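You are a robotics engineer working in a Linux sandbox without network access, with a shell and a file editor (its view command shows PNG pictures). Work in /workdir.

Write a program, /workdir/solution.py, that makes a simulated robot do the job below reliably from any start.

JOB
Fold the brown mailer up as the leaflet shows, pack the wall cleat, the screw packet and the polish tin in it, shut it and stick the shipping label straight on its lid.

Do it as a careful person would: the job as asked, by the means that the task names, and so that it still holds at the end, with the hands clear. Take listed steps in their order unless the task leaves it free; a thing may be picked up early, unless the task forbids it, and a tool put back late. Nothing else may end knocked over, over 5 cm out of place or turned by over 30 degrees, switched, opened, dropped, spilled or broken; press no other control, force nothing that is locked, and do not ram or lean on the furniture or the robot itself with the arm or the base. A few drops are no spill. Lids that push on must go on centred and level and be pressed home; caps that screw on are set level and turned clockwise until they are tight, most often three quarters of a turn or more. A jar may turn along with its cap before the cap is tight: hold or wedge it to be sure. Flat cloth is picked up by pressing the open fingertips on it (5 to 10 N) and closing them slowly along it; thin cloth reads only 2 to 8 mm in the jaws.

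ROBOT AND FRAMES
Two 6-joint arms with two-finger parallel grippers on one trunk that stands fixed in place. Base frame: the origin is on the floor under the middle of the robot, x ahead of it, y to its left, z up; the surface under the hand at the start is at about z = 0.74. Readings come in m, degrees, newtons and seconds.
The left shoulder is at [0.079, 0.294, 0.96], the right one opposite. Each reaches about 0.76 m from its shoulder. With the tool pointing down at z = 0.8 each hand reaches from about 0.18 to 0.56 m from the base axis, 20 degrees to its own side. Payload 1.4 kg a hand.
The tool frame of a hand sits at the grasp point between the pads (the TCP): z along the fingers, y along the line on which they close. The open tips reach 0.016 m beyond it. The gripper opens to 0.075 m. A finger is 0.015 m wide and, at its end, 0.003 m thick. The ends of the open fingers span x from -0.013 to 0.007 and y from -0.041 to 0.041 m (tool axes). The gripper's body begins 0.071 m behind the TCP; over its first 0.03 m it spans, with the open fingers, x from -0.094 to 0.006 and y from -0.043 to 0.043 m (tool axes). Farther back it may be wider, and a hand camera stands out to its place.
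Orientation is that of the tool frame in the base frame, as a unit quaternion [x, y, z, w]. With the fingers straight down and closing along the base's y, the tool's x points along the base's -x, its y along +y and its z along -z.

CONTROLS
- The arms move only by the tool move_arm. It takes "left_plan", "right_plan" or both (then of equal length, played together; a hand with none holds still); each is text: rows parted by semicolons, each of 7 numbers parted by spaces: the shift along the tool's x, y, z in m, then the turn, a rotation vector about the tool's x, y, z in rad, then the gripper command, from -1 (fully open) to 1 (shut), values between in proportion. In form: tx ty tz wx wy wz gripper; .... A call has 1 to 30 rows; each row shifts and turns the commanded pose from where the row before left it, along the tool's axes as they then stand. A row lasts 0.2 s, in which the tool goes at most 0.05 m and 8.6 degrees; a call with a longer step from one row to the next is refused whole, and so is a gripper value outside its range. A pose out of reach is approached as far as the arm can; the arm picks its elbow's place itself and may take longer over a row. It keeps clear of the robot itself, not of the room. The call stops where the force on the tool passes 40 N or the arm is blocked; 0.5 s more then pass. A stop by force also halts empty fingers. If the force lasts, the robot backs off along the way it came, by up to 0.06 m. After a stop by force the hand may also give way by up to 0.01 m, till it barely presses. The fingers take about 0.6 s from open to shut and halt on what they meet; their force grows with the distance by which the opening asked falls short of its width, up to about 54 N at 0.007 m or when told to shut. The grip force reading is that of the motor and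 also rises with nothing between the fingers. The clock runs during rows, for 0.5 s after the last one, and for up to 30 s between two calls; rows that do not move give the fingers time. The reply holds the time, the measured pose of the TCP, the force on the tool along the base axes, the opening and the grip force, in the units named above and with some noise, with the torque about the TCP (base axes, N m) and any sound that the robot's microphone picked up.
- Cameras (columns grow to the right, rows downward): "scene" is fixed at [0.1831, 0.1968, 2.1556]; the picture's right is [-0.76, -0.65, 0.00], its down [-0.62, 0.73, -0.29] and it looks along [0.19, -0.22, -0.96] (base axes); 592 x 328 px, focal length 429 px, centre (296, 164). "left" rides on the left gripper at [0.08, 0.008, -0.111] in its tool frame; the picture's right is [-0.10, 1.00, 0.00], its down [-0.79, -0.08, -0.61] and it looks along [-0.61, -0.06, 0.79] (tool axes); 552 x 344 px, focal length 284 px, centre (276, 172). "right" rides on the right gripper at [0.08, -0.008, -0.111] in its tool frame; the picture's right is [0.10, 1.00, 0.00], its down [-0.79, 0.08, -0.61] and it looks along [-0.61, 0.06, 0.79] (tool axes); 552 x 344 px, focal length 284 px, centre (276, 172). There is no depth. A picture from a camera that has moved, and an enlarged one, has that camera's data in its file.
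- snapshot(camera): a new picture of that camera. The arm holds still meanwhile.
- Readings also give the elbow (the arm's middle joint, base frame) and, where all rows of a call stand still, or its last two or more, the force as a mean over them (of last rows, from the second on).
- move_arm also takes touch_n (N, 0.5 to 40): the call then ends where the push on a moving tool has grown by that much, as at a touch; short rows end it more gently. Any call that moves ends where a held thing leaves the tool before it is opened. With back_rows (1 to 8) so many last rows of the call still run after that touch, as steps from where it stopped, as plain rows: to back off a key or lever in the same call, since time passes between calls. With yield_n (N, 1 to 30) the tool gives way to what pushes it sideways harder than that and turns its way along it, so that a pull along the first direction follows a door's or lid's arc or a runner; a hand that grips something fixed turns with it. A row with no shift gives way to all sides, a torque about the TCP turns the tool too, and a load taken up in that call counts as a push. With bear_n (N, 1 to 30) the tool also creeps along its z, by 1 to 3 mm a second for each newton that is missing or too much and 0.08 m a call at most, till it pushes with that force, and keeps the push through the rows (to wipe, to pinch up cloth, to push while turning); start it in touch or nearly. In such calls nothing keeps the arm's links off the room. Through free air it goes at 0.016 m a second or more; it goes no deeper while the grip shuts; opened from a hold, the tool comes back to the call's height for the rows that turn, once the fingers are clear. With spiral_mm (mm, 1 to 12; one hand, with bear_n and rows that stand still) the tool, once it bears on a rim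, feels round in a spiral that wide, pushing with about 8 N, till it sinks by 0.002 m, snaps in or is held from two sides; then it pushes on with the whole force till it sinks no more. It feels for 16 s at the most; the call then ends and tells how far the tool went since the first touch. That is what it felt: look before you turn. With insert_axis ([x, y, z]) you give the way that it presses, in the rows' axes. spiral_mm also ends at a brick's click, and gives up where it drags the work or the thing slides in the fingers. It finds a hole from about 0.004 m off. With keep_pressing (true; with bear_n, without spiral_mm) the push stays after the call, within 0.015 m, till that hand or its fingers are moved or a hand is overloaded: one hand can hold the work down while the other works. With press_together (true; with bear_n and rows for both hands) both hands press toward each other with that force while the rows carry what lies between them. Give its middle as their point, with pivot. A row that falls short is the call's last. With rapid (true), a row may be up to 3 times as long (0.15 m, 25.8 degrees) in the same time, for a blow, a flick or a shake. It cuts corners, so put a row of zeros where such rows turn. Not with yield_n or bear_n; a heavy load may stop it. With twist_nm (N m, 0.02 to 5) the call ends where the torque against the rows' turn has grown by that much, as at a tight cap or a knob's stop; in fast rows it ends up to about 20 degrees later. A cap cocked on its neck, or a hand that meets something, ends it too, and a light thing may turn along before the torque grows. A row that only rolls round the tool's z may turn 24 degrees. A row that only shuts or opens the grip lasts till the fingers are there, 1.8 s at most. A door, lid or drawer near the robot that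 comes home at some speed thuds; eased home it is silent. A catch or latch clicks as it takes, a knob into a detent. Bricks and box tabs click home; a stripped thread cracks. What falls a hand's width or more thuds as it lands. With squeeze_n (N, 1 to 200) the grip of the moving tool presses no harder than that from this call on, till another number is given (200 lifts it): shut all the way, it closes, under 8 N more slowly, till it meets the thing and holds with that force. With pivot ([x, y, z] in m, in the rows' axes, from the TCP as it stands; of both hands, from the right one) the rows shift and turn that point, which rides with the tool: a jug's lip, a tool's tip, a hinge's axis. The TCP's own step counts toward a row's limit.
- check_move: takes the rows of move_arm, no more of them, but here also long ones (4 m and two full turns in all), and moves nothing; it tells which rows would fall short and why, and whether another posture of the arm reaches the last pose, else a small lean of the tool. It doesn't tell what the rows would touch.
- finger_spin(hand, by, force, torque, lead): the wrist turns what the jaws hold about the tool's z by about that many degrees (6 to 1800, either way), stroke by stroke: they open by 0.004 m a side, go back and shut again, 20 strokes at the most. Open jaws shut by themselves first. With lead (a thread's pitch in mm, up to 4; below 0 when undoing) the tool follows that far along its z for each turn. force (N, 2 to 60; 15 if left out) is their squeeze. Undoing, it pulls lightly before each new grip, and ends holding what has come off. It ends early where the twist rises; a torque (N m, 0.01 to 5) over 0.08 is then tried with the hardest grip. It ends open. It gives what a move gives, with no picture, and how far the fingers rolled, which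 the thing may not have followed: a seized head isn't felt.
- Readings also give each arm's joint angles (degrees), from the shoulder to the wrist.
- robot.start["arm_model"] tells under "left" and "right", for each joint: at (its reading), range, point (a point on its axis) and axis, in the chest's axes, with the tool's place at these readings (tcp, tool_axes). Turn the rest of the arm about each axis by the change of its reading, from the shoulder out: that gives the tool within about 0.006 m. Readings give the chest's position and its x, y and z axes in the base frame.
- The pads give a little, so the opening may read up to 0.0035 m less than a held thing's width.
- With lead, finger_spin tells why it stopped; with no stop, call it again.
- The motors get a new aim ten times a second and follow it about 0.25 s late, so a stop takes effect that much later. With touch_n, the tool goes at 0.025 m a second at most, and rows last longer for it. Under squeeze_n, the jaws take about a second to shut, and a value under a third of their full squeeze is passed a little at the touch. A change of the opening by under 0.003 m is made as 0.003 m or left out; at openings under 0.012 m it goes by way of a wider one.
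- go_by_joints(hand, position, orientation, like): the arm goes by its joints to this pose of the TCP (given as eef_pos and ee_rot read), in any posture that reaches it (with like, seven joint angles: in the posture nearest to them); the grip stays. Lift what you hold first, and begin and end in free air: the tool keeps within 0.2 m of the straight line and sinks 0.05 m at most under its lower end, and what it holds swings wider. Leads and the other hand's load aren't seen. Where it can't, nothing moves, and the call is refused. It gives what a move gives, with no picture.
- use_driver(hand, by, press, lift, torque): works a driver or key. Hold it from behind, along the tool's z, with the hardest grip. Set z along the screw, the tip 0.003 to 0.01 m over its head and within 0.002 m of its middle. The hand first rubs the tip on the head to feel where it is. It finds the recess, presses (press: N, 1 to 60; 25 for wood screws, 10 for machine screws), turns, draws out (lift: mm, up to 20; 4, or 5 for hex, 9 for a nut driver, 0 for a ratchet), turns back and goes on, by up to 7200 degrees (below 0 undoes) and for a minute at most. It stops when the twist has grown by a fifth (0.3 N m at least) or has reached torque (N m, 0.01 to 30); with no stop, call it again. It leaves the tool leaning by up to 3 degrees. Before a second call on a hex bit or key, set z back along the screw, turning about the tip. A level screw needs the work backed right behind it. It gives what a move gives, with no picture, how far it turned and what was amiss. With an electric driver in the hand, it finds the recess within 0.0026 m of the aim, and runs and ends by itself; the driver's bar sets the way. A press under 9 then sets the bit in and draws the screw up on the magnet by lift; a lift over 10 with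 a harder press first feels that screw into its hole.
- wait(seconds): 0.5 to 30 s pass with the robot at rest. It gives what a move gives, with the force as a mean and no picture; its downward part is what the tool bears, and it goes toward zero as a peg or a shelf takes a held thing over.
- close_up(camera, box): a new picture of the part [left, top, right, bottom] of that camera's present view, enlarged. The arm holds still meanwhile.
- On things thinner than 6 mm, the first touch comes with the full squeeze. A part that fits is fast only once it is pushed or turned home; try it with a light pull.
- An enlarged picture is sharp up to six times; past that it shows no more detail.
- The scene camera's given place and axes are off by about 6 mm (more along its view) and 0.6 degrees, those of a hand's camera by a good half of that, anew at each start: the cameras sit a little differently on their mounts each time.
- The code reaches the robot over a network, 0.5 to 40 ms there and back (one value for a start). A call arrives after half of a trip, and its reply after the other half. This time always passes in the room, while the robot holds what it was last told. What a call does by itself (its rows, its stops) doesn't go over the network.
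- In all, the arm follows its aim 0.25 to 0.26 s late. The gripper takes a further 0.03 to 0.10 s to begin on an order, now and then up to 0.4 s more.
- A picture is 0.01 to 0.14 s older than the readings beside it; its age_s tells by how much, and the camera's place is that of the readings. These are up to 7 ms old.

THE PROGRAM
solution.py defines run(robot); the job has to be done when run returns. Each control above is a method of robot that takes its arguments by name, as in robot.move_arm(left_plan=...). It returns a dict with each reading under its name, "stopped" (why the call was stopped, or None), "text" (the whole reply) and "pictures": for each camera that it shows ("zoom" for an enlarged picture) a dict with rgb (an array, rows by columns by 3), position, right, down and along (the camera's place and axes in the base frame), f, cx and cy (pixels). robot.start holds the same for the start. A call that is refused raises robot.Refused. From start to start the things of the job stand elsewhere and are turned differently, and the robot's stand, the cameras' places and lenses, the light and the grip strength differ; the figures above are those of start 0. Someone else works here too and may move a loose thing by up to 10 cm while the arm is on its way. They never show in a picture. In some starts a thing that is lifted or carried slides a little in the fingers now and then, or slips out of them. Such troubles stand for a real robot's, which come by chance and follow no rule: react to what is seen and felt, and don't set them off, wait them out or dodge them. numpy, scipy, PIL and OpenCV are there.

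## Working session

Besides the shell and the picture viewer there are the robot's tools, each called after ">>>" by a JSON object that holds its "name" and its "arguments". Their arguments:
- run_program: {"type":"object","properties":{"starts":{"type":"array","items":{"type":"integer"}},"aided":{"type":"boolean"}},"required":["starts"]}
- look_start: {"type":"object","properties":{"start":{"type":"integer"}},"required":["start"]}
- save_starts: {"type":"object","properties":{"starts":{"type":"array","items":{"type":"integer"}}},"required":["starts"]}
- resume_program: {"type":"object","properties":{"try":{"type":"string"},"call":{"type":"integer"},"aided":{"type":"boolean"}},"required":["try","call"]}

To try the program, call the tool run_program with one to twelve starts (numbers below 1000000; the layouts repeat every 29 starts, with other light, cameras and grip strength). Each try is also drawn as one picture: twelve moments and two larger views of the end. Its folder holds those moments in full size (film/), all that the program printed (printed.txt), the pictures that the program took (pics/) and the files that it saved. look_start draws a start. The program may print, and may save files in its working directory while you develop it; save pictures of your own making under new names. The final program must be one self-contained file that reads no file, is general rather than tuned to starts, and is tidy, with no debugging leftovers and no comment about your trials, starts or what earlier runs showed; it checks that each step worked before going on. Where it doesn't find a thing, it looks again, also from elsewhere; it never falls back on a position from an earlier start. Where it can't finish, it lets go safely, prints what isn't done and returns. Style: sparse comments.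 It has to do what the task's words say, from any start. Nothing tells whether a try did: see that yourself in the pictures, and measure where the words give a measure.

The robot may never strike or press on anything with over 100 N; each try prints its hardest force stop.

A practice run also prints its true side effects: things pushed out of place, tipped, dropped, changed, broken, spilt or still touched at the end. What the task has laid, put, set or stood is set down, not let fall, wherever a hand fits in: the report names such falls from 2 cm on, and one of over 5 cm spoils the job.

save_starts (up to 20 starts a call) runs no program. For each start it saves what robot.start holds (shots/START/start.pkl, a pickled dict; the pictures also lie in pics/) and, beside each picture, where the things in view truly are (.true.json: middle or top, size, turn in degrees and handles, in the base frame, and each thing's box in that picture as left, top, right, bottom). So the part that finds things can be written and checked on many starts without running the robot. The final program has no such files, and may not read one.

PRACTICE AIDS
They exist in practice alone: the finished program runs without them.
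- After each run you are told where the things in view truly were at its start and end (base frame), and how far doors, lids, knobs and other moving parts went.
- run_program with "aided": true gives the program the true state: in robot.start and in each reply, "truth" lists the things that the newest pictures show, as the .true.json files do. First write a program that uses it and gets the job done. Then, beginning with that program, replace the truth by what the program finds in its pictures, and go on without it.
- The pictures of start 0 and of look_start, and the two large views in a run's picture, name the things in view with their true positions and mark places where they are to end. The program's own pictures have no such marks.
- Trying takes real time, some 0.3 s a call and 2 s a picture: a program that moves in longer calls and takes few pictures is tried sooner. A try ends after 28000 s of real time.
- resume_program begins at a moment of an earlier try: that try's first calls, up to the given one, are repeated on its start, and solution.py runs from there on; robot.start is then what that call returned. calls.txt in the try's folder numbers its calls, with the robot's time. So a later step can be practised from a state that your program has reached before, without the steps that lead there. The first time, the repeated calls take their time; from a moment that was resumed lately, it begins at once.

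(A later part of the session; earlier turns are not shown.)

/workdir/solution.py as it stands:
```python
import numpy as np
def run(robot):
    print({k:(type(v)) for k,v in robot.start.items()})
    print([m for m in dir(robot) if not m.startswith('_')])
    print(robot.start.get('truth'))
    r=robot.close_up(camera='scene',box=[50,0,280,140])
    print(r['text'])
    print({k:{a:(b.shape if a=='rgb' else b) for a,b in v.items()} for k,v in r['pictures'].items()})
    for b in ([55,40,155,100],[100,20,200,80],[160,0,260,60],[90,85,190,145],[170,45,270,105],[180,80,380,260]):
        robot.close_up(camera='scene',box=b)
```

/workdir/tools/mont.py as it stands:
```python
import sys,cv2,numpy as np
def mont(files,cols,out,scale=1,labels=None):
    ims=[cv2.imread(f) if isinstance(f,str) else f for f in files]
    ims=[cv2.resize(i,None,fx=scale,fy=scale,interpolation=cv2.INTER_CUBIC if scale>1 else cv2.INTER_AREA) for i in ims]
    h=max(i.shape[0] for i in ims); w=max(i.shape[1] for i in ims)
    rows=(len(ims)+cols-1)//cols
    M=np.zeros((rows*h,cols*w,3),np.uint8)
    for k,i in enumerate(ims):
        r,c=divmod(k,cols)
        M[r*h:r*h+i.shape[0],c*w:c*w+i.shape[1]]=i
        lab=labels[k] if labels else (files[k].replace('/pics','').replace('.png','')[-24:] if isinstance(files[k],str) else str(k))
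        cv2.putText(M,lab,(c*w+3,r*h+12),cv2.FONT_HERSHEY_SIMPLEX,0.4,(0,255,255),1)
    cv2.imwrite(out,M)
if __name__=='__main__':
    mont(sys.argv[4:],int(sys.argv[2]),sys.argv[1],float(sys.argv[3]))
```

View /workdir/v/a.png

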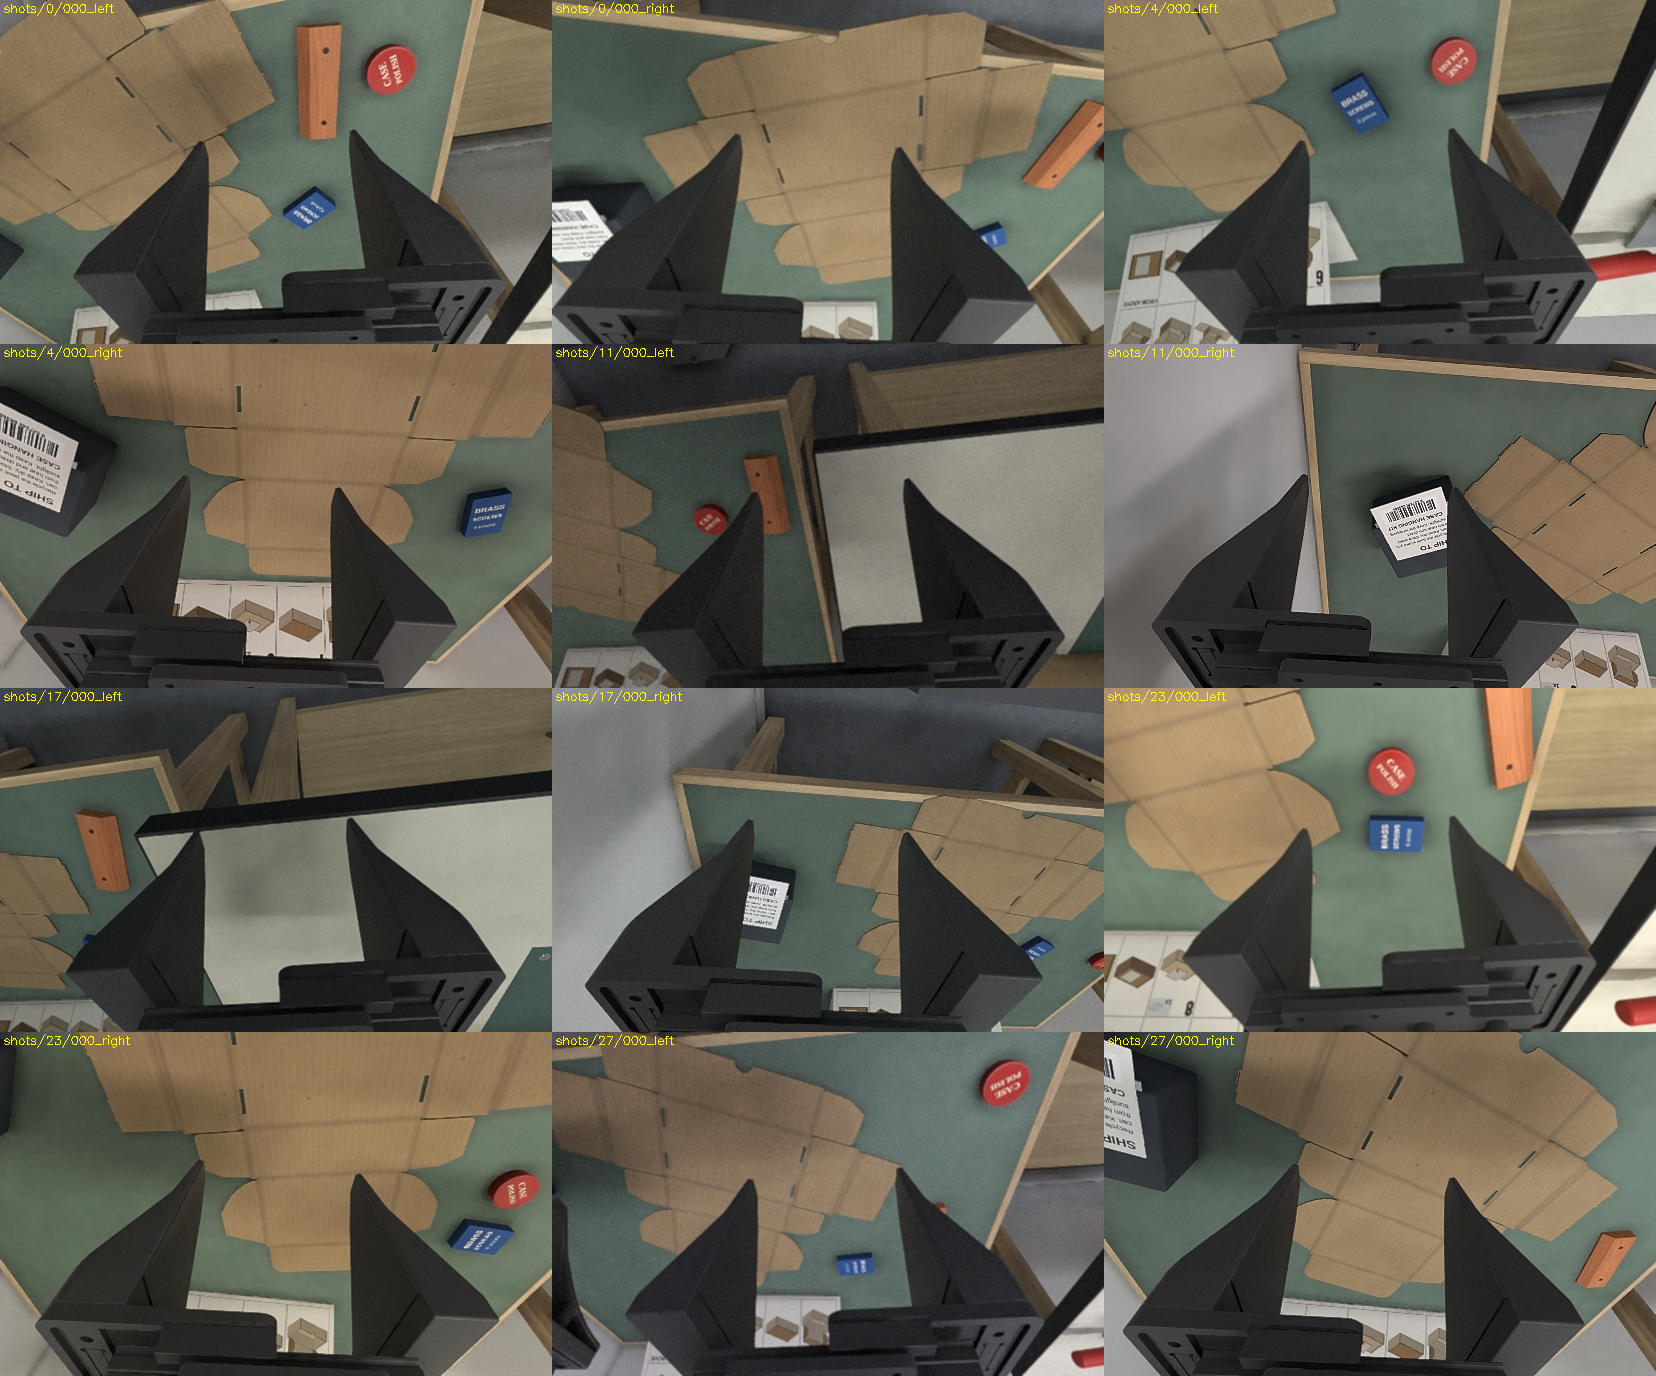

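```bash
cd /workdir && mkdir -p src && cat > src/x_base.py <<'E'
import numpy as np, cv2, pickle
from scipy.spatial.transform import Rotation as Rot
np.set_printoptions(precision=4,suppress=True,linewidth=200)
def rv(R): return Rot.from_matrix(R).as_rotvec()
def rm(v): return Rot.from_rotvec(v).as_matrix()
def unit(v): v=np.asarray(v,float); return v/np.linalg.norm(v)
def frame(z,x):
    z=unit(z); x=np.asarray(x,float); x=unit(x-z*(x@z)); return np.c_[x,np.cross(z,x),z]
DOWN=frame([0,0,-1],[-1,0,0])
class Bot:
    def __init__(s,robot):
        s.r=robot; s.last=robot.start
        s.cmd={h:s.pose(h) for h in('left','right')}; s.g={'left':-1,'right':-1}
    def pose(s,h): return np.array(s.last[h+'_eef_pos']),Rot.from_quat(s.last[h+'_ee_rot']).as_matrix()
    def go(s,v=0.04,w=0.13,**kw):
        tg={h:kw.pop(h) for h in('left','right') if h in kw}
        n=1
        for h,t in tg.items():
            p,R=s.cmd[h]; n=max(n,int(np.ceil(np.linalg.norm(t[0]-p)/v)),int(np.ceil(np.linalg.norm(rv(R.T@t[1]))/w)))
        rows={}
        for h,t in tg.items():
            p,R=s.cmd[h]; dr=rv(R.T@t[1])/n; dp=(np.array(t[0])-p)/n; rr=[]
            if len(t)>2: s.g[h]=t[2]
            for k in range(n):
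                rr.append(' '.join('%.6f'%x for x in [*(R.T@dp),*dr,s.g[h]])); R=R@rm(dr)
            rows[h]=rr; s.cmd[h]=(np.array(t[0],float),t[1])
        for k in range(0,n,30):
            s.last=s.r.move_arm(**{h+'_plan':';'.join(r[k:k+30]) for h,r in rows.items()},**kw)
        if s.last['stopped']: print('STOP',s.last['stopped'])
        return s.last
    def rep(s,h,tag=''):
        p,R=s.pose(h); print(tag,h,'t',s.last['time_s'],'p',p,'err mm',(p-s.cmd[h][0])*1000,'deg',np.degrees(rv(R@s.cmd[h][1].T)).round(2),'F',s.last[h+'_contact_force'],'q',s.last[h+'_joint angles'],'w',s.last[h+'_grip_width'])
E
cat > src/x1.py <<'E'
def run(robot):
    b=Bot(robot)
    for k in range(3):
        r=b.go(left=b.cmd['left']); b.rep('left','zero')
    print(r['text']); print(r.keys(), r['pictures'].keys())
    L=frame([0,0,-1],[-1,-1,0]); Rr=frame([0,0,-1],[-1,1,0])
    b.go(left=(np.array([0.25,0.5,1.0]),L),right=(np.array([0.25,-0.5,1.0]),Rr)); b.rep('left'); b.rep('right')
    for k in range(3):
        r=b.go(left=b.cmd['left']); b.rep('left','zero')
    robot.snapshot(camera='scene')
    for x in (185,275):
        for y in (85,135,185,225):
            robot.close_up(camera='scene',box=[x-8,y,x+92,y+55])
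    # hands face to face
    b.go(left=(np.array([0.36,0.12,0.92]),frame([0,-0.2,-1],[0,1,0])),right=(np.array([0.36,-0.05,0.86]),DOWN)); b.rep('left'); b.rep('right')
    robot.snapshot(camera='left'); robot.snapshot(camera='scene')
    print(robot.check_move(left_plan='0 0 0.5 0 0 0 -1')['text'])
    r=robot.wait(seconds=1); print(r['text'])
E
cat src/x_base.py src/x1.py > solution.py
```

```text
(no output)
```

>>> {"name": "run_program", "arguments": {"starts": [1]}}

```text
start 1: the program ran to its end; ended at 12 s after 21 calls; force stops 0; side effects: none; picture: runs/004_start1/film.png
truly, at the start (base frame, m): brown mailer middle [0.402, 0.041, 0.741], turned -125.0 degrees; wall cleat middle [0.414, 0.364, 0.748], turned 1.0 degrees; brown mailer inside top [0.405, 0.038, 0.743], turned -125.0 degrees; screw packet middle [0.501, 0.396, 0.748], turned -149.0 degrees; polish tin middle [0.586, 0.308, 0.748], turned 84.0 degrees; shipping label middle [0.479, -0.401, 0.815], turned -53.0 degrees; brown mailer right front ear middle [0.246, -0.009, 0.741], turned to -0.0 degrees (shut 90.0, open 0.0); brown mailer right outer wall middle [0.322, -0.072, 0.741], turned to 0.0 degrees (shut 90.0, open 0.0); brown mailer right wall top middle [0.301, -0.104, 0.741], turned to 0.0 degrees (shut 90.0, open 0.0); brown mailer right inner wall middle [0.279, -0.134, 0.741], turned to 0.0 degrees (shut 90.0, open 0.0); brown mailer left front ear middle [0.395, 0.203, 0.741], turned to -0.0 degrees (shut 90.0, open 0.0); brown mailer front wall middle [0.32, 0.098, 0.741], turned to 0.0 degrees (shut 90.0, open 0.0); brown mailer right back ear middle [0.408, -0.122, 0.741], turned to 0.0 degrees (shut 90.0, open 0.0); brown mailer left wall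 top middle [0.502, 0.185, 0.741], turned to 0.0 degrees (shut 90.0, open 0.0); brown mailer left inner wall middle [0.524, 0.215, 0.741], turned to 0.0 degrees (shut 90.0, open 0.0); brown mailer left outer wall middle [0.481, 0.154, 0.741], turned to 0.0 degrees (shut 90.0, open 0.0)
truly, at the end (base frame, m): brown mailer middle [0.402, 0.041, 0.741], turned -125.0 degrees; wall cleat middle [0.414, 0.364, 0.748], turned 1.0 degrees; brown mailer inside top [0.405, 0.038, 0.743], turned -125.0 degrees; screw packet middle [0.501, 0.396, 0.748], turned -149.0 degrees; polish tin middle [0.586, 0.308, 0.748], turned 84.0 degrees; shipping label middle [0.479, -0.401, 0.815], turned -53.0 degrees; brown mailer right outer wall middle [0.322, -0.072, 0.741], turned to 0.0 degrees (shut 90.0, open 0.0); brown mailer right wall top middle [0.301, -0.104, 0.741], turned to 0.0 degrees (shut 90.0, open 0.0); brown mailer right front ear middle [0.246, -0.009, 0.741], turned to -0.0 degrees (shut 90.0, open 0.0); brown mailer right inner wall middle [0.279, -0.134, 0.741], turned to 0.0 degrees (shut 90.0, open 0.0); brown mailer front wall middle [0.32, 0.098, 0.741], turned to 0.0 degrees (shut 90.0, open 0.0); brown mailer left front ear middle [0.395, 0.203, 0.741], turned to -0.0 degrees (shut 90.0, open 0.0); brown mailer right back ear middle [0.408, -0.122, 0.741], turned to 0.0 degrees (shut 90.0, open 0.0); brown mailer left outer wall middle [0.481, 0.154, 0.741], turned to 0.0 degrees (shut 90.0, open 0.0); brown mailer back wall middle [0.484, -0.017, 0.741], turned to -0.0 degrees (shut 90.0, open 0.0); brown mailer left wall top middle [0.502, 0.185, 0.741], turned to 0.0 degrees (shut 90.0, open 0.0)
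truly, parts that move: brown mailer right front ear turns from 90 (shut) to 0 (open) degrees: -0 at the start, -0 to -0 on the way, -0 at the end; brown mailer right outer wall turns from 90 (shut) to 0 (open) degrees: 0 at the start, 0 to 0 on the way, 0 at the end; brown mailer right wall top turns from 90 (shut) to 0 (open) degrees: 0 at the start, 0 to 0 on the way, 0 at the end; brown mailer right inner wall turns from 90 (shut) to 0 (open) degrees: 0 at the start, 0 to 0 on the way, 0 at the end; brown mailer left front ear turns from 90 (shut) to 0 (open) degrees: -0 at the start, -0 to -0 on the way, -0 at the end; brown mailer front wall turns from 90 (shut) to 0 (open) degrees: 0 at the start, 0 to 0 on the way, 0 at the end; brown mailer right back ear turns from 90 (shut) to 0 (open) degrees: 0 at the start, 0 to 0 on the way, 0 at the end; brown mailer left wall top turns from 90 (shut) to 0 (open) degrees: 0 at the start, 0 to 0 on the way, 0 at the end
e', 'right_mean force', 'right_ft_torque', 'right_grip_width', 'right_finger_force', 'right_joint angles', 'right_elbow', "left joints allow a turn about the tool's z of", 'chest position', 'chest axes', 'pictures']) dict_keys([])
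STOP stopped in row 12 (right hand): the arm was blocked (forearm on something outside); the commanded pose is now the measured one
 left t 5.0 p [0.2718 0.4619 0.991 ] err mm [ 21.8 -38.1  -9. ] deg [ 0.57  0.11 -8.06] F [4.2, 2.0, 2.0] q [-37.1, 8.1, 0.0, 93.4, 78.2, 90.5, -0.2] w 0.075
 right t 5.0 p [ 0.25   -0.3975  0.9999] err mm [  0.  102.5  -0.1] deg [3.34 1.47 8.85] F [2.2, 5.7, 3.0] q [-29.9, -0.4, 0.0, 101.2, 82.3, 88.0, 6.1] w 0.075
zero left t 5.7 p [0.2725 0.462  0.9908] err mm [ 22.5 -38.   -9.2] deg [ 0.66 -0.1  -8.17] F [2.7, 2.0, 2.3] q [-37.0, 8.1, 0.0, 93.4, 78.0, 90.5, -0.1] w 0.075
zero left t 6.4 p [0.2724 0.462  0.9908] err mm [ 22.4 -38.   -9.2] deg [ 0.66 -0.1  -8.17] F [2.8, 2.3, 1.4] q [-37.0, 8.1, 0.0, 93.4, 78.0, 90.5, -0.1] w 0.075
zero left t 7.1 p [0.2724 0.4619 0.9908] err mm [ 22.4 -38.1  -9.2] deg [ 0.66 -0.1  -8.17] F [3.5, 2.7, 1.8] q [-37.0, 8.1, 0.0, 93.4, 78.0, 90.5, -0.1] w 0.075
STOP stopped in row 16 (left hand): the arm was blocked (arm near the other arm); the commanded pose is now the measured one
 left t 10.9 p [0.3167 0.1735 0.927 ] err mm [-43.3  53.5   7. ] deg [ 2.98  2.99 27.75] F [3.9, -1.9, 0.3] q [27.6, 7.3, 0.0, 108.0, 59.5, 83.8, -34.2] w 0.075
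 right t 10.9 p [ 0.2881 -0.0531  0.904 ] err mm [-71.9  -3.1  44. ] deg [ 2.52  0.57 -2.98] F [3.3, 2.3, 0.1] q [41.0, 21.3, 0.0, 96.7, 60.7, 87.8, 44.0] w 0.075
every row is in reach
time_s: 12.4
left_eef_pos: [0.316, 0.1736, 0.927]
left_ee_rot: [0.511, 0.857, -0.051, 0.047]
left_contact_force: [3.1, -1.0, 1.8]
left_mean force: [3.59, -1.61, 0.28]
left_ft_torque: [-0.04, -0.04, -0.05]
left_grip_width: 0.075
left_finger_force: 0.1
left_joint angles: [27.6, 7.3, 0.0, 108.1, 59.6, 83.8, -33.8]
left_elbow: [0.107, 0.2751, 1.2218]
right_eef_pos: [0.2879, -0.0534, 0.904]
right_ee_rot: [0.026, 0.999, 0.021, -0.005]
right_contact_force: [3.1, 2.9, 0.9]
right_mean force: [3.51, 2.86, -0.02]
right_ft_torque: [0.0, 0.0, -0.04]
right_grip_width: 0.075
right_finger_force: 0.0
right_joint angles: [41.0, 21.3, 0.0, 96.8, 60.7, 87.8, 44.0]
right_elbow: [0.148, -0.2239, 1.2061]
chest position: [0.0001, -0.0002, 0.9601]
chest axes: [[1.0, 0.0, 0.0], [0.0, 1.0, 0.0], [0.0, 0.0, 1.0]]
hardest press of base, trunk or arm so far: 40 N
stops so far: 2
```

```bash
cd /workdir && head -c 3000 runs/004_start1/printed.txt; ls runs/004_start1/pics/*.png; cat runs/004_start1/calls.txt | head -30
```

```text
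zero left t 0.7 p [0.369  0.29   0.9555] err mm [0.  0.3 0. ] deg [0. 0. 0.] F [-0.8, -0.3, -0.4] q [1.9, 17.6, 0.0, 89.7, 72.3, 90.4, 1.4] w 0.075
zero left t 1.4 p [0.369  0.29   0.9555] err mm [0.  0.3 0. ] deg [0. 0. 0.] F [-0.1, 0.5, 0.0] q [1.9, 17.6, 0.0, 89.7, 72.3, 90.4, 1.4] w 0.075
zero left t 2.2 p [0.369  0.29   0.9555] err mm [0.  0.3 0. ] deg [0. 0. 0.] F [-0.2, 0.3, -0.8] q [1.9, 17.6, 0.0, 89.7, 72.3, 90.4, 1.4] w 0.075
time_s: 2.2
left_eef_pos: [0.369, 0.29, 0.9555]
left_ee_rot: [0.004, 1.0, 0.004, 0.003]
left_contact_force: [-0.2, 0.3, -0.8]
left_mean force: [0.21, 0.12, 0.28]
left_ft_torque: [0.01, 0.01, -0.01]
left_grip_width: 0.075
left_finger_force: 0.1
left_joint angles: [1.9, 17.6, 0.0, 89.7, 72.3, 90.4, 1.4]
left_elbow: [0.1602, 0.2972, 1.2119]
right_eef_pos: [0.2701, -0.0412, 0.9558]
right_ee_rot: [-0.004, 1.0, 0.006, 0.0]
right_contact_force: [-0.3, 0.3, 0.0]
right_mean force: [-0.43, 0.04, 0.02]
right_ft_torque: [0.02, -0.01, -0.06]
right_grip_width: 0.075
right_finger_force: 0.1
right_joint angles: [45.4, 19.7, 0.0, 86.9, 72.9, 89.5, 44.8]
right_elbow: [0.137, -0.2219, 1.2089]
left joints allow a turn about the tool's z of: [120.0, -120.0]
chest position: [0.0001, -0.0002, 0.9601]
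chest axes: [[1.0, 0.0, 0.0], [0.0, 1.0, 0.0], [0.0, 0.0, 1.0]]
dict_keys(['stopped', 'text', 'time_s', 'left_eef_pos', 'left_ee_rot', 'left_contact_force', 'left_mean force', 'left_ft_torque', 'left_grip_width', 'left_finger_force', 'left_joint angles', 'left_elbow', 'right_eef_pos', 'right_ee_rot', 'right_contact_force', 'right_mean force', 'right_ft_torque', 'right_grip_width', 'right_finger_force', 'right_joint angles', 'right_elbow', "left joints allow a turn about the tool's z of", 'chest position', 'chest axes', 'pictures']) dict_keys([])
STOP stopped in row 12 (right hand): the arm was blocked (forearm on something outside); the commanded pose is now the measured one
 left t 5.0 p [0.2718 0.4619 0.991 ] err mm [ 21.8 -38.1  -9. ] deg [ 0.57  0.11 -8.06] F [4.2, 2.0, 2.0] q [-37.1, 8.1, 0.0, 93.4, 78.2, 90.5, -0.2] w 0.075
 right t 5.0 p [ 0.25   -0.3975  0.9999] err mm [  0.  102.5  -0.1] deg [3.34 1.47 8.85] F [2.2, 5.7, 3.0] q [-29.9, -0.4, 0.0, 101.2, 82.3, 88.0, 6.1] w 0.075
zero left t 5.7 p [0.2725 0.462  0.9908] err mm [ 22.5 -38.   -9.2] deg [ 0.66 -0.1  -8.17] F [2.7, 2.0, 2.3] q [-37.0, 8.1, 0.0, 93.4, 78.0, 90.5, -0.1] w 0.075
zero left t 6.4 p [0.2724 0.462  0.9908] err mm [ 22.4 -38.   -9.2] deg [ 0.66 -0.1  -8.17] F [2.8, 2.3, 1.4] q [-37.0, 8.1, 0.0, 93.4, 78.0, 90.5, -0.1] w 0.075
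zero left t 7.1 p [0.2724 0.4619 0.9908] err mm [ 22.4 -38.1  -9.2] deg [ 0.66 -0.1  -8.17] F [3.5, 2.7, 1.8] q [-37.0, 8.1, 0.0, 93.4, 78.0, 90.5, -0.1] w 0.075
STOP stopped in row 16 (left hand): the arm was blocked (arm near the other arm); the commanded pose is now the measured one
 left t 10.9 p [0.3167 0.1735 0.927 ] err mm [-43.3  53.5   7. ] deg [ 2.98  2.99 27.75] F [3.9, -1.9, 0.3] q [27.6, 7.3, 0.0, 108.0, 59.5, 83.8, -34.2] w 0.runs/004_start1/pics/000_left.png
runs/004_start1/pics/000_right.png
runs/004_start1/pics/000_scene.png
runs/004_start1/pics/009_scene.png
runs/004_start1/pics/010_zoom.png
runs/004_start1/pics/011_zoom.png
runs/004_start1/pics/012_zoom.png
runs/004_start1/pics/013_zoom.png
runs/004_start1/pics/014_zoom.png
runs/004_start1/pics/015_zoom.png
runs/004_start1/pics/016_zoom.png
runs/004_start1/pics/017_zoom.png
runs/004_start1/pics/019_left.png
runs/004_start1/pics/020_scene.png
1 0.7 s move_arm
2 1.4 s move_arm
3 2.2 s move_arm
4 5.0 s move_arm
5 5.7 s move_arm
6 6.4 s move_arm
7 7.1 s move_arm
8 7.1 s snapshot
9 7.1 s close_up
10 7.1 s close_up
11 7.2 s close_up
12 7.2 s close_up
13 7.2 s close_up
14 7.2 s close_up
15 7.2 s close_up
16 7.2 s close_up
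17 10.9 s move_arm
18 10.9 s snapshot
19 10.9 s snapshot
20 10.9 s check_move
21 12.4 s wait
```

View /workdir/runs/004_start1/film.png

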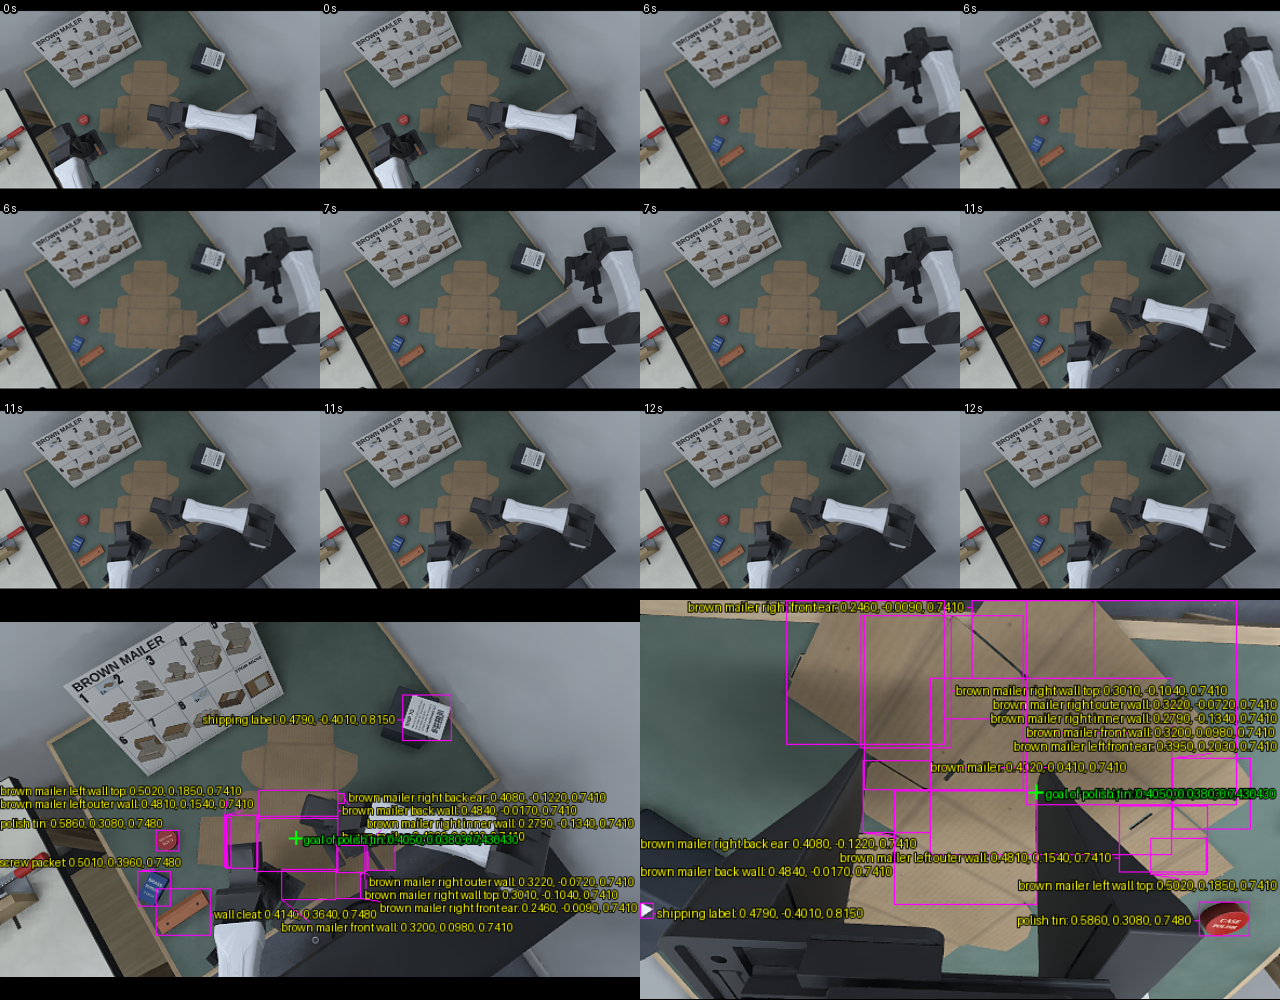

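```bash
cd /workdir && cat > tools/rect.py <<'E'
import json,cv2,numpy as np
def load(f):
    c=json.load(open(f.replace('.png','.json'))); c={k:np.array(v) for k,v in c.items()}; c['rgb']=cv2.imread(f)[...,::-1]; return c
def proj(c,P):
    d=np.asarray(P)-c['position']; z=d@c['along']
    return np.stack([c['cx']+c['f']*(d@c['right'])/z,c['cy']+c['f']*(d@c['down'])/z],-1)
def ortho(cams,org,yaw,xr,yr,res,z):
    X,Y=np.meshgrid(np.arange(xr[0],xr[1],res),np.arange(yr[1],yr[0],-res))
    a=np.radians(yaw); P=np.stack([org[0]+X*np.cos(a)-Y*np.sin(a),org[1]+X*np.sin(a)+Y*np.cos(a),X*0+z],-1)
    out=np.zeros(X.shape+(3,),np.uint8)
    for c in cams:
        uv=(proj(c,P)-0.5).astype(np.float32); h,w=c['rgb'].shape[:2]
        ok=(uv[...,0]>1)&(uv[...,0]<w-2)&(uv[...,1]>1)&(uv[...,1]<h-2)
        im=cv2.remap(np.ascontiguousarray(c['rgb']),uv[...,0],uv[...,1],cv2.INTER_CUBIC); out[ok]=im[ok]
    return out
E
python3 - <<'E'
import sys; sys.path.insert(0,'tools')
from rect import *
cams=[load('runs/004_start1/pics/009_scene.png')]+[load(f'runs/004_start1/pics/{i:03d}_zoom.png') for i in range(10,18)]
o=ortho(cams,[0.402,0.041],-125,(-0.28,0.28),(-0.16,0.35),0.0004,0.743)
o=np.clip(o*1.6,0,255).astype(np.uint8)
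for x in range(-250,251,50):
    u=int((x/1000+0.28)/0.0004); cv2.line(o,(u,0),(u,12),(255,255,0),1); cv2.putText(o,str(x),(u,25),0,0.5,(255,255,0),1)
for y in range(-150,351,50):
    v=int((0.35-y/1000)/0.0004); cv2.line(o,(0,v),(12,v),(255,255,0),1); cv2.putText(o,str(y),(15,v),0,0.5,(255,255,0),1)
cv2.imwrite('v/a.png',o[...,::-1])
E
python3 tools/mont.py v/b.png 2 1.5 runs/004_start1/pics/019_left.png runs/004_start1/pics/020_scene.png
```

```text
(no output)
```

View /workdir/v/a.png

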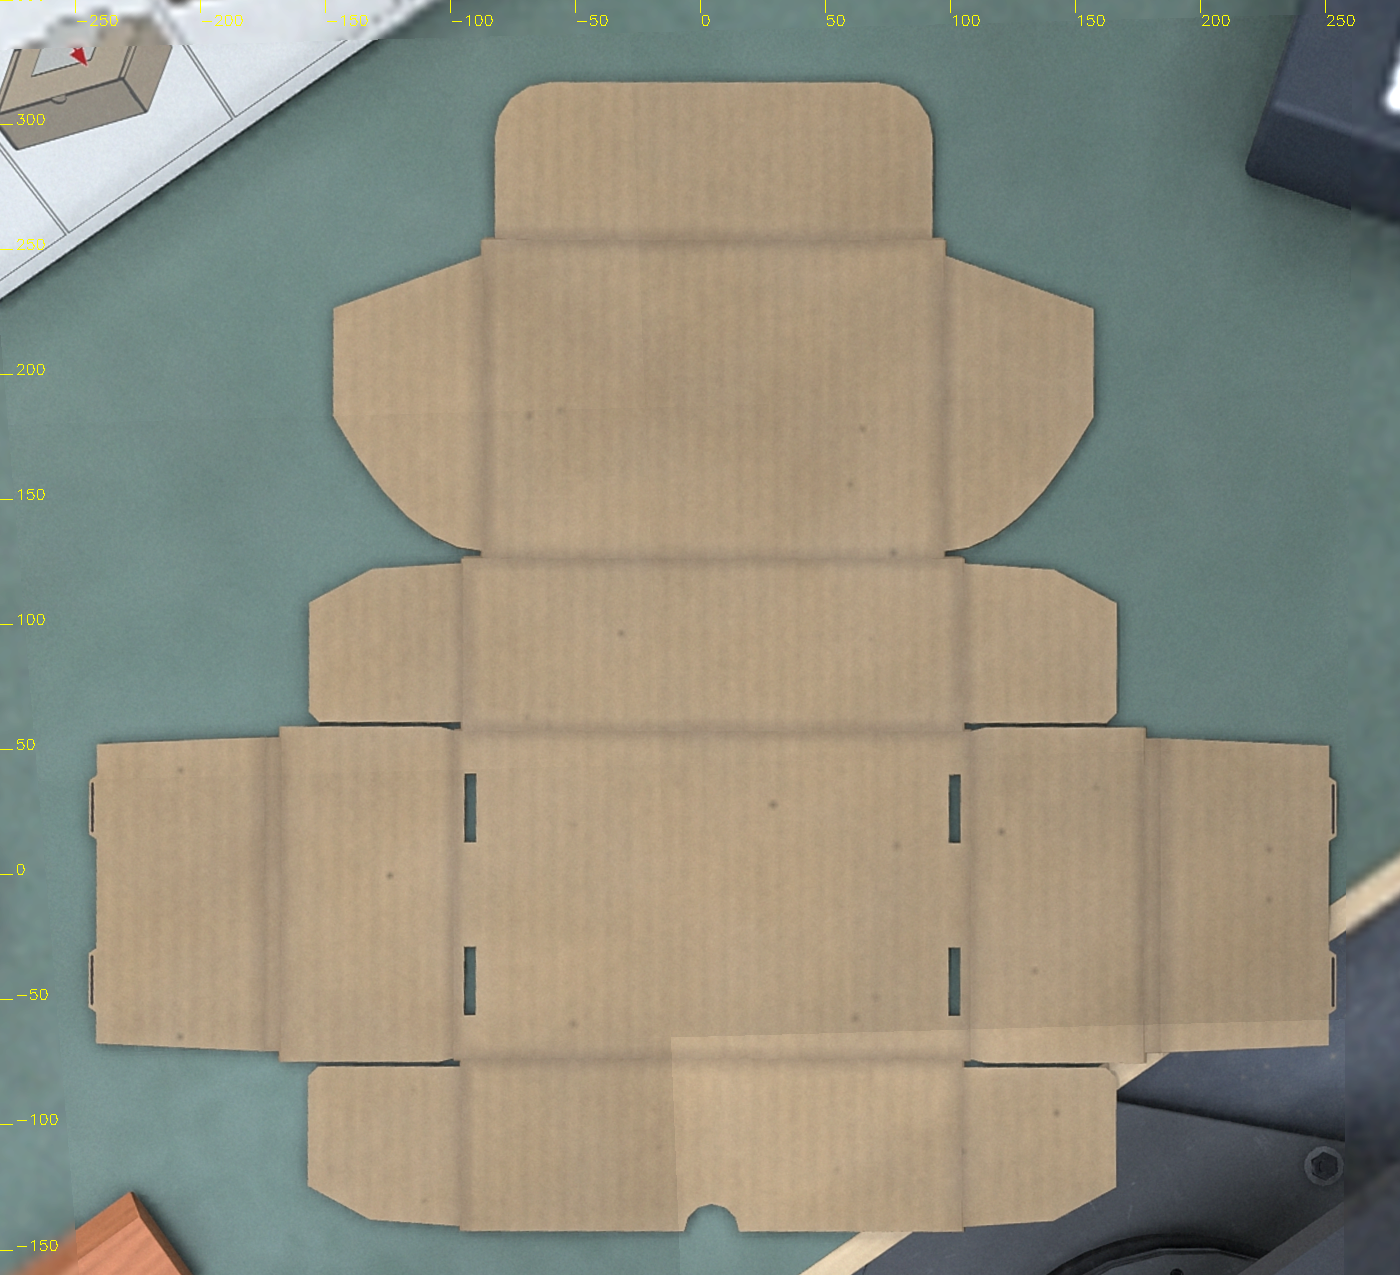

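View /workdir/v/b.png

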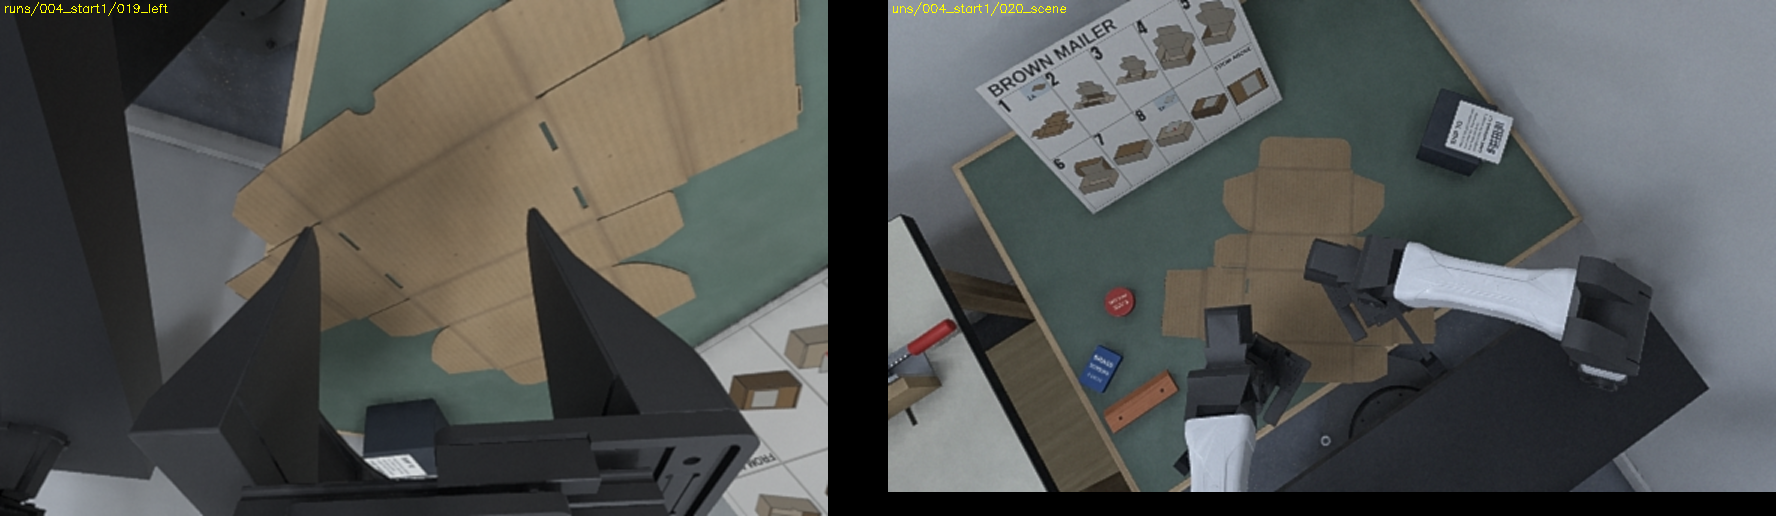

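```bash
cd /workdir && cat > src/x1.py <<'E'
import time
def proj(c,P):
    d=np.asarray(P)-c['position']; z=d@c['along']
    return np.stack([c['cx']+c['f']*(d@c['right'])/z,c['cy']+c['f']*(d@c['down'])/z],-1)
def run(robot):
    b=Bot(robot); sc=robot.start['pictures']['scene']; log=[]
    def shot(h,w=150,off=-0.07):
        p,R=b.pose(h); u,v=proj(sc,p+R[:,2]*off+R[:,0]*-0.02); t=time.time()
        r=robot.close_up(camera='scene',box=[int(max(u-w/2,0)),int(max(v-w*0.277,0)),int(min(u+w/2,591)),int(min(v+w*0.277,327))])
        log.append((h,b.pose(h),r['pictures']['zoom'],b.last[h+'_joint angles'])); print('pic s',time.time()-t)
    b.go(left=(np.array([0.3,0.4,0.98]),DOWN)); b.rep('left')
    b.go(right=(np.array([0.45,-0.1,1.0]),frame([1,0.4,0],[0,0,-1]))); b.rep('right'); shot('right',230); shot('right',100,-0.02)
    b.go(right=(np.array([0.45,-0.1,1.0]),frame([1,0.4,0],[0,0,-1]),1)); b.rep('right'); shot('right',230); shot('right',100,-0.02)
    b.go(right=(np.array([0.45,-0.1,1.0]),frame([1,0.4,0],[0.4,-1,0]),-1)); b.rep('right'); shot('right',230); shot('right',100,-0.02)
    b.go(right=(np.array([0.45,-0.1,1.0]),frame([1,0.4,0],[0,0,-1]),-1))
    b.go(right=(np.array([0.45,-0.1,1.0]),frame([1,0.4,0],[-0.4,1,0]),-1)); b.rep('right'); shot('right',230); shot('right',100,-0.02)
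    b.go(right=(np.array([0.45,-0.1,1.0]),frame([1,0.4,0],[0,0,-1]),-1))
    b.go(right=(np.array([0.35,-0.1,0.9]),DOWN,-1)); b.rep('right')
    p,R=b.cmd['left']
    for y in (0.2,0.1,0.05,0.0,-0.05):
        d=R.T@(np.array([0.35,y,0.9])-p)
        print(y,robot.check_move(left_plan='%f %f %f 0 0 0 -1'%tuple(d)))
    pickle.dump(log,open('grip.pkl','wb'))
E
cat src/x_base.py src/x1.py > solution.py
```

```text
(no output)
```

>>> {"name": "run_program", "arguments": {"starts": [24]}}

```text
start 24: the program ran to its end; ended at 22 s after 21 calls; force stops 0; side effects: none; picture: runs/005_start24/film.png
truly, at the start (base frame, m): brown mailer middle [0.387, -0.068, 0.741], turned -69.0 degrees; wall cleat middle [0.297, 0.239, 0.748], turned -107.0 degrees; brown mailer inside top [0.39, -0.067, 0.743], turned -69.0 degrees; screw packet middle [0.584, 0.215, 0.748], turned -124.0 degrees; polish tin middle [0.441, 0.295, 0.748], turned 49.0 degrees; shipping label middle [0.387, -0.387, 0.815], turned -110.0 degrees; brown mailer front wall middle [0.293, -0.103, 0.741], turned to 0.0 degrees (shut 90.0, open 0.0); brown mailer left inner wall middle [0.312, 0.132, 0.741], turned to 0.0 degrees (shut 90.0, open 0.0); brown mailer left wall top middle [0.325, 0.097, 0.741], turned to 0.0 degrees (shut 90.0, open 0.0); brown mailer left front ear middle [0.249, 0.018, 0.741], turned to -0.0 degrees (shut 90.0, open 0.0); brown mailer right front ear middle [0.34, -0.224, 0.741], turned to -0.0 degrees (shut 90.0, open 0.0); brown mailer left outer wall middle [0.338, 0.061, 0.741], turned to 0.0 degrees (shut 90.0, open 0.0); brown mailer left back ear middle [0.433, 0.088, 0.741], turned to 0.0 degrees (shut 90.0, open 0.0); brown mailer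 right outer wall middle [0.435, -0.197, 0.741], turned to 0.0 degrees (shut 90.0, open 0.0); brown mailer back wall middle [0.48, -0.033, 0.741], turned to -0.0 degrees (shut 90.0, open 0.0); brown mailer right wall top middle [0.449, -0.233, 0.741], turned to 0.0 degrees (shut 90.0, open 0.0)
truly, at the end (base frame, m): brown mailer middle [0.387, -0.068, 0.741], turned -69.0 degrees; wall cleat middle [0.297, 0.239, 0.748], turned -107.0 degrees; brown mailer inside top [0.39, -0.067, 0.743], turned -69.0 degrees; screw packet middle [0.584, 0.215, 0.748], turned -124.0 degrees; polish tin middle [0.441, 0.295, 0.748], turned 49.0 degrees; shipping label middle [0.387, -0.387, 0.815], turned -110.0 degrees; brown mailer front wall middle [0.293, -0.103, 0.741], turned to 0.0 degrees (shut 90.0, open 0.0); brown mailer right front ear middle [0.34, -0.224, 0.741], turned to -0.0 degrees (shut 90.0, open 0.0); brown mailer right outer wall middle [0.435, -0.197, 0.741], turned to 0.0 degrees (shut 90.0, open 0.0); brown mailer back wall middle [0.48, -0.033, 0.741], turned to -0.0 degrees (shut 90.0, open 0.0); brown mailer left front ear middle [0.249, 0.018, 0.741], turned to -0.0 degrees (shut 90.0, open 0.0); brown mailer left outer wall middle [0.338, 0.061, 0.741], turned to 0.0 degrees (shut 90.0, open 0.0); brown mailer right wall top middle [0.449, -0.233, 0.741], turned to 0.0 degrees (shut 90.0, open 0.0); brown mailer right back ear middle [0.525, -0.154, 0.741], turned to 0.0 degrees (shut 90.0, open 0.0); brown mailer left wall top middle [0.325, 0.097, 0.741], turned to 0.0 degrees (shut 90.0, open 0.0); brown mailer left back ear middle [0.433, 0.088, 0.741], turned to 0.0 degrees (shut 90.0, open 0.0)
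truly, parts that move: brown mailer front wall turns from 90 (shut) to 0 (open) degrees: 0 at the start, 0 to 0 on the way, 0 at the end; brown mailer left inner wall turns from 90 (shut) to 0 (open) degrees: 0 at the start, 0 to 0 on the way, 0 at the end; brown mailer left wall top turns from 90 (shut) to 0 (open) degrees: 0 at the start, 0 to 0 on the way, 0 at the end; brown mailer left front ear turns from 90 (shut) to 0 (open) degrees: -0 at the start, -0 to -0 on the way, -0 at the end; brown mailer right front ear turns from 90 (shut) to 0 (open) degrees: -0 at the start, -0 to -0 on the way, -0 at the end; brown mailer left outer wall turns from 90 (shut) to 0 (open) degrees: 0 at the start, 0 to 0 on the way, 0 at the end; brown mailer left back ear turns from 90 (shut) to 0 (open) degrees: 0 at the start, 0 to 0 on the way, 0 at the end; brown mailer right outer wall turns from 90 (shut) to 0 (open) degrees: 0 at the start, 0 to 0 on the way, 0 at the end
 left t 1.7 p [0.3027 0.4009 0.9779] err mm [ 2.7  0.9 -2.1] deg [ 0.46 -0.57  1.49] F [-4.8, -1.8, -1.4] q [-19.4, 6.3, 0.0, 98.3, 74.6, 90.3, -17.9] w 0.0751
 right t 4.9 p [ 0.4488 -0.1016  0.9876] err mm [ -1.2  -1.6 -12.4] deg [-0.83  3.47 -0.77] F [-0.8, 0.6, 1.2] q [30.6, 0.3, 0.0, 148.2, -54.9, 99.5, 1.1] w 0.0751
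pic s 0.74784255027771
pic s 0.48427343368530273
 right t 6.6 p [ 0.4506 -0.0995  0.9994] err mm [ 0.6  0.5 -0.6] deg [ 0.16  0.44 -0.36] F [-0.8, 0.1, 2.3] q [30.5, 0.6, 0.0, 148.4, -58.6, 99.0, 0.4] w 0.0
pic s 0.9091193675994873
pic s 0.40186452865600586
 right t 9.8 p [ 0.4499 -0.098   0.9968] err mm [-0.1  2.  -3.2] deg [1.2  1.34 0.28] F [-0.3, -0.7, 2.6] q [39.4, 12.9, 0.0, 149.7, -71.7, 107.2, -88.1] w 0.0751
pic s 0.7258901596069336
pic s 0.448012113571167
 right t 16.1 p [ 0.451  -0.101   0.9944] err mm [ 1.  -1.  -5.6] deg [-1.98  0.26 -0.42] F [0.2, 0.5, 2.3] q [21.1, 11.2, 0.0, 152.8, -73.0, 89.7, 88.2] w 0.0751
pic s 0.7502753734588623
pic s 0.4545760154724121
 right t 22.4 p [ 0.3561 -0.0992  0.9   ] err mm [6.1 0.8 0. ] deg [ 0.   -1.95  0.46] F [-4.6, -2.3, -1.1] q [31.0, 27.5, 0.0, 88.3, 62.6, 91.0, 30.5] w 0.0751
0.2 {'stopped': None, 'text': 'every row is in reach', 'every row is in reach': '', 'pictures': {}}
0.1 {'stopped': None, 'text': 'every row is in reach', 'every row is in reach': '', 'pictures': {}}
0.05 {'stopped': None, 'text': 'every row is in reach', 'every row is in reach': '', 'pictures': {}}
0.0 {'stopped': None, 'text': 'left hand would fall short: row 1 (row 1: the arm would meet the other arm; short by 0.048 m and 0.0 degrees; no clear posture reaches the last pose from here; it does with the tool turned by [-11.0, -11.0, 0.0] degrees about the base axes)', 'left hand would fall short': 'row 1 (row 1: the arm would meet the other arm; short by 0.048 m and 0.0 degrees; no clear posture reaches the last pose from here; it does with the tool turned by [-11.0, -11.0, 0.0] degrees about the base axes)', 'pictures': {}}
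-0.05 {'stopped': None, 'text': 'left hand would fall short: row 1 (row 1: the arm would meet the other arm; short by 0.095 m and 0.0 degrees; no clear posture reaches the last pose from here)', 'left hand would fall short': 'row 1 (row 1: the arm would meet the other arm; short by 0.095 m and 0.0 degrees; no clear posture reaches the last pose from here)', 'pictures': {}}
```

```bash
cd /workdir; cat runs/005*/printed.txt; ls runs/005*; python3 tools/mont.py v/a.png 2 1.5 runs/005*/pics/*zoom.png
```

```text
 left t 1.7 p [0.3027 0.4009 0.9779] err mm [ 2.7  0.9 -2.1] deg [ 0.46 -0.57  1.49] F [-4.8, -1.8, -1.4] q [-19.4, 6.3, 0.0, 98.3, 74.6, 90.3, -17.9] w 0.0751
 right t 4.9 p [ 0.4488 -0.1016  0.9876] err mm [ -1.2  -1.6 -12.4] deg [-0.83  3.47 -0.77] F [-0.8, 0.6, 1.2] q [30.6, 0.3, 0.0, 148.2, -54.9, 99.5, 1.1] w 0.0751
pic s 0.74784255027771
pic s 0.48427343368530273
 right t 6.6 p [ 0.4506 -0.0995  0.9994] err mm [ 0.6  0.5 -0.6] deg [ 0.16  0.44 -0.36] F [-0.8, 0.1, 2.3] q [30.5, 0.6, 0.0, 148.4, -58.6, 99.0, 0.4] w 0.0
pic s 0.9091193675994873
pic s 0.40186452865600586
 right t 9.8 p [ 0.4499 -0.098   0.9968] err mm [-0.1  2.  -3.2] deg [1.2  1.34 0.28] F [-0.3, -0.7, 2.6] q [39.4, 12.9, 0.0, 149.7, -71.7, 107.2, -88.1] w 0.0751
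pic s 0.7258901596069336
pic s 0.448012113571167
 right t 16.1 p [ 0.451  -0.101   0.9944] err mm [ 1.  -1.  -5.6] deg [-1.98  0.26 -0.42] F [0.2, 0.5, 2.3] q [21.1, 11.2, 0.0, 152.8, -73.0, 89.7, 88.2] w 0.0751
pic s 0.7502753734588623
pic s 0.4545760154724121
 right t 22.4 p [ 0.3561 -0.0992  0.9   ] err mm [6.1 0.8 0. ] deg [ 0.   -1.95  0.46] F [-4.6, -2.3, -1.1] q [31.0, 27.5, 0.0, 88.3, 62.6, 91.0, 30.5] w 0.0751
0.2 {'stopped': None, 'text': 'every row is in reach', 'every row is in reach': '', 'pictures': {}}
0.1 {'stopped': None, 'text': 'every row is in reach', 'every row is in reach': '', 'pictures': {}}
0.05 {'stopped': None, 'text': 'every row is in reach', 'every row is in reach': '', 'pictures': {}}
0.0 {'stopped': None, 'text': 'left hand would fall short: row 1 (row 1: the arm would meet the other arm; short by 0.048 m and 0.0 degrees; no clear posture reaches the last pose from here; it does with the tool turned by [-11.0, -11.0, 0.0] degrees about the base axes)', 'left hand would fall short': 'row 1 (row 1: the arm would meet the other arm; short by 0.048 m and 0.0 degrees; no clear posture reaches the last pose from here; it does with the tool turned by [-11.0, -11.0, 0.0] degrees about the base axes)', 'pictures': {}}
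-0.05 {'stopped': None, 'text': 'left hand would fall short: row 1 (row 1: the arm would meet the other arm; short by 0.095 m and 0.0 degrees; no clear posture reaches the last pose from here)', 'left hand would fall short': 'row 1 (row 1: the arm would meet the other arm; short by 0.095 m and 0.0 degrees; no clear posture reaches the last pose from here)', 'pictures': {}}
calls.txt
film
film.png
grip.pkl
pics
printed.txt
solution.py
```

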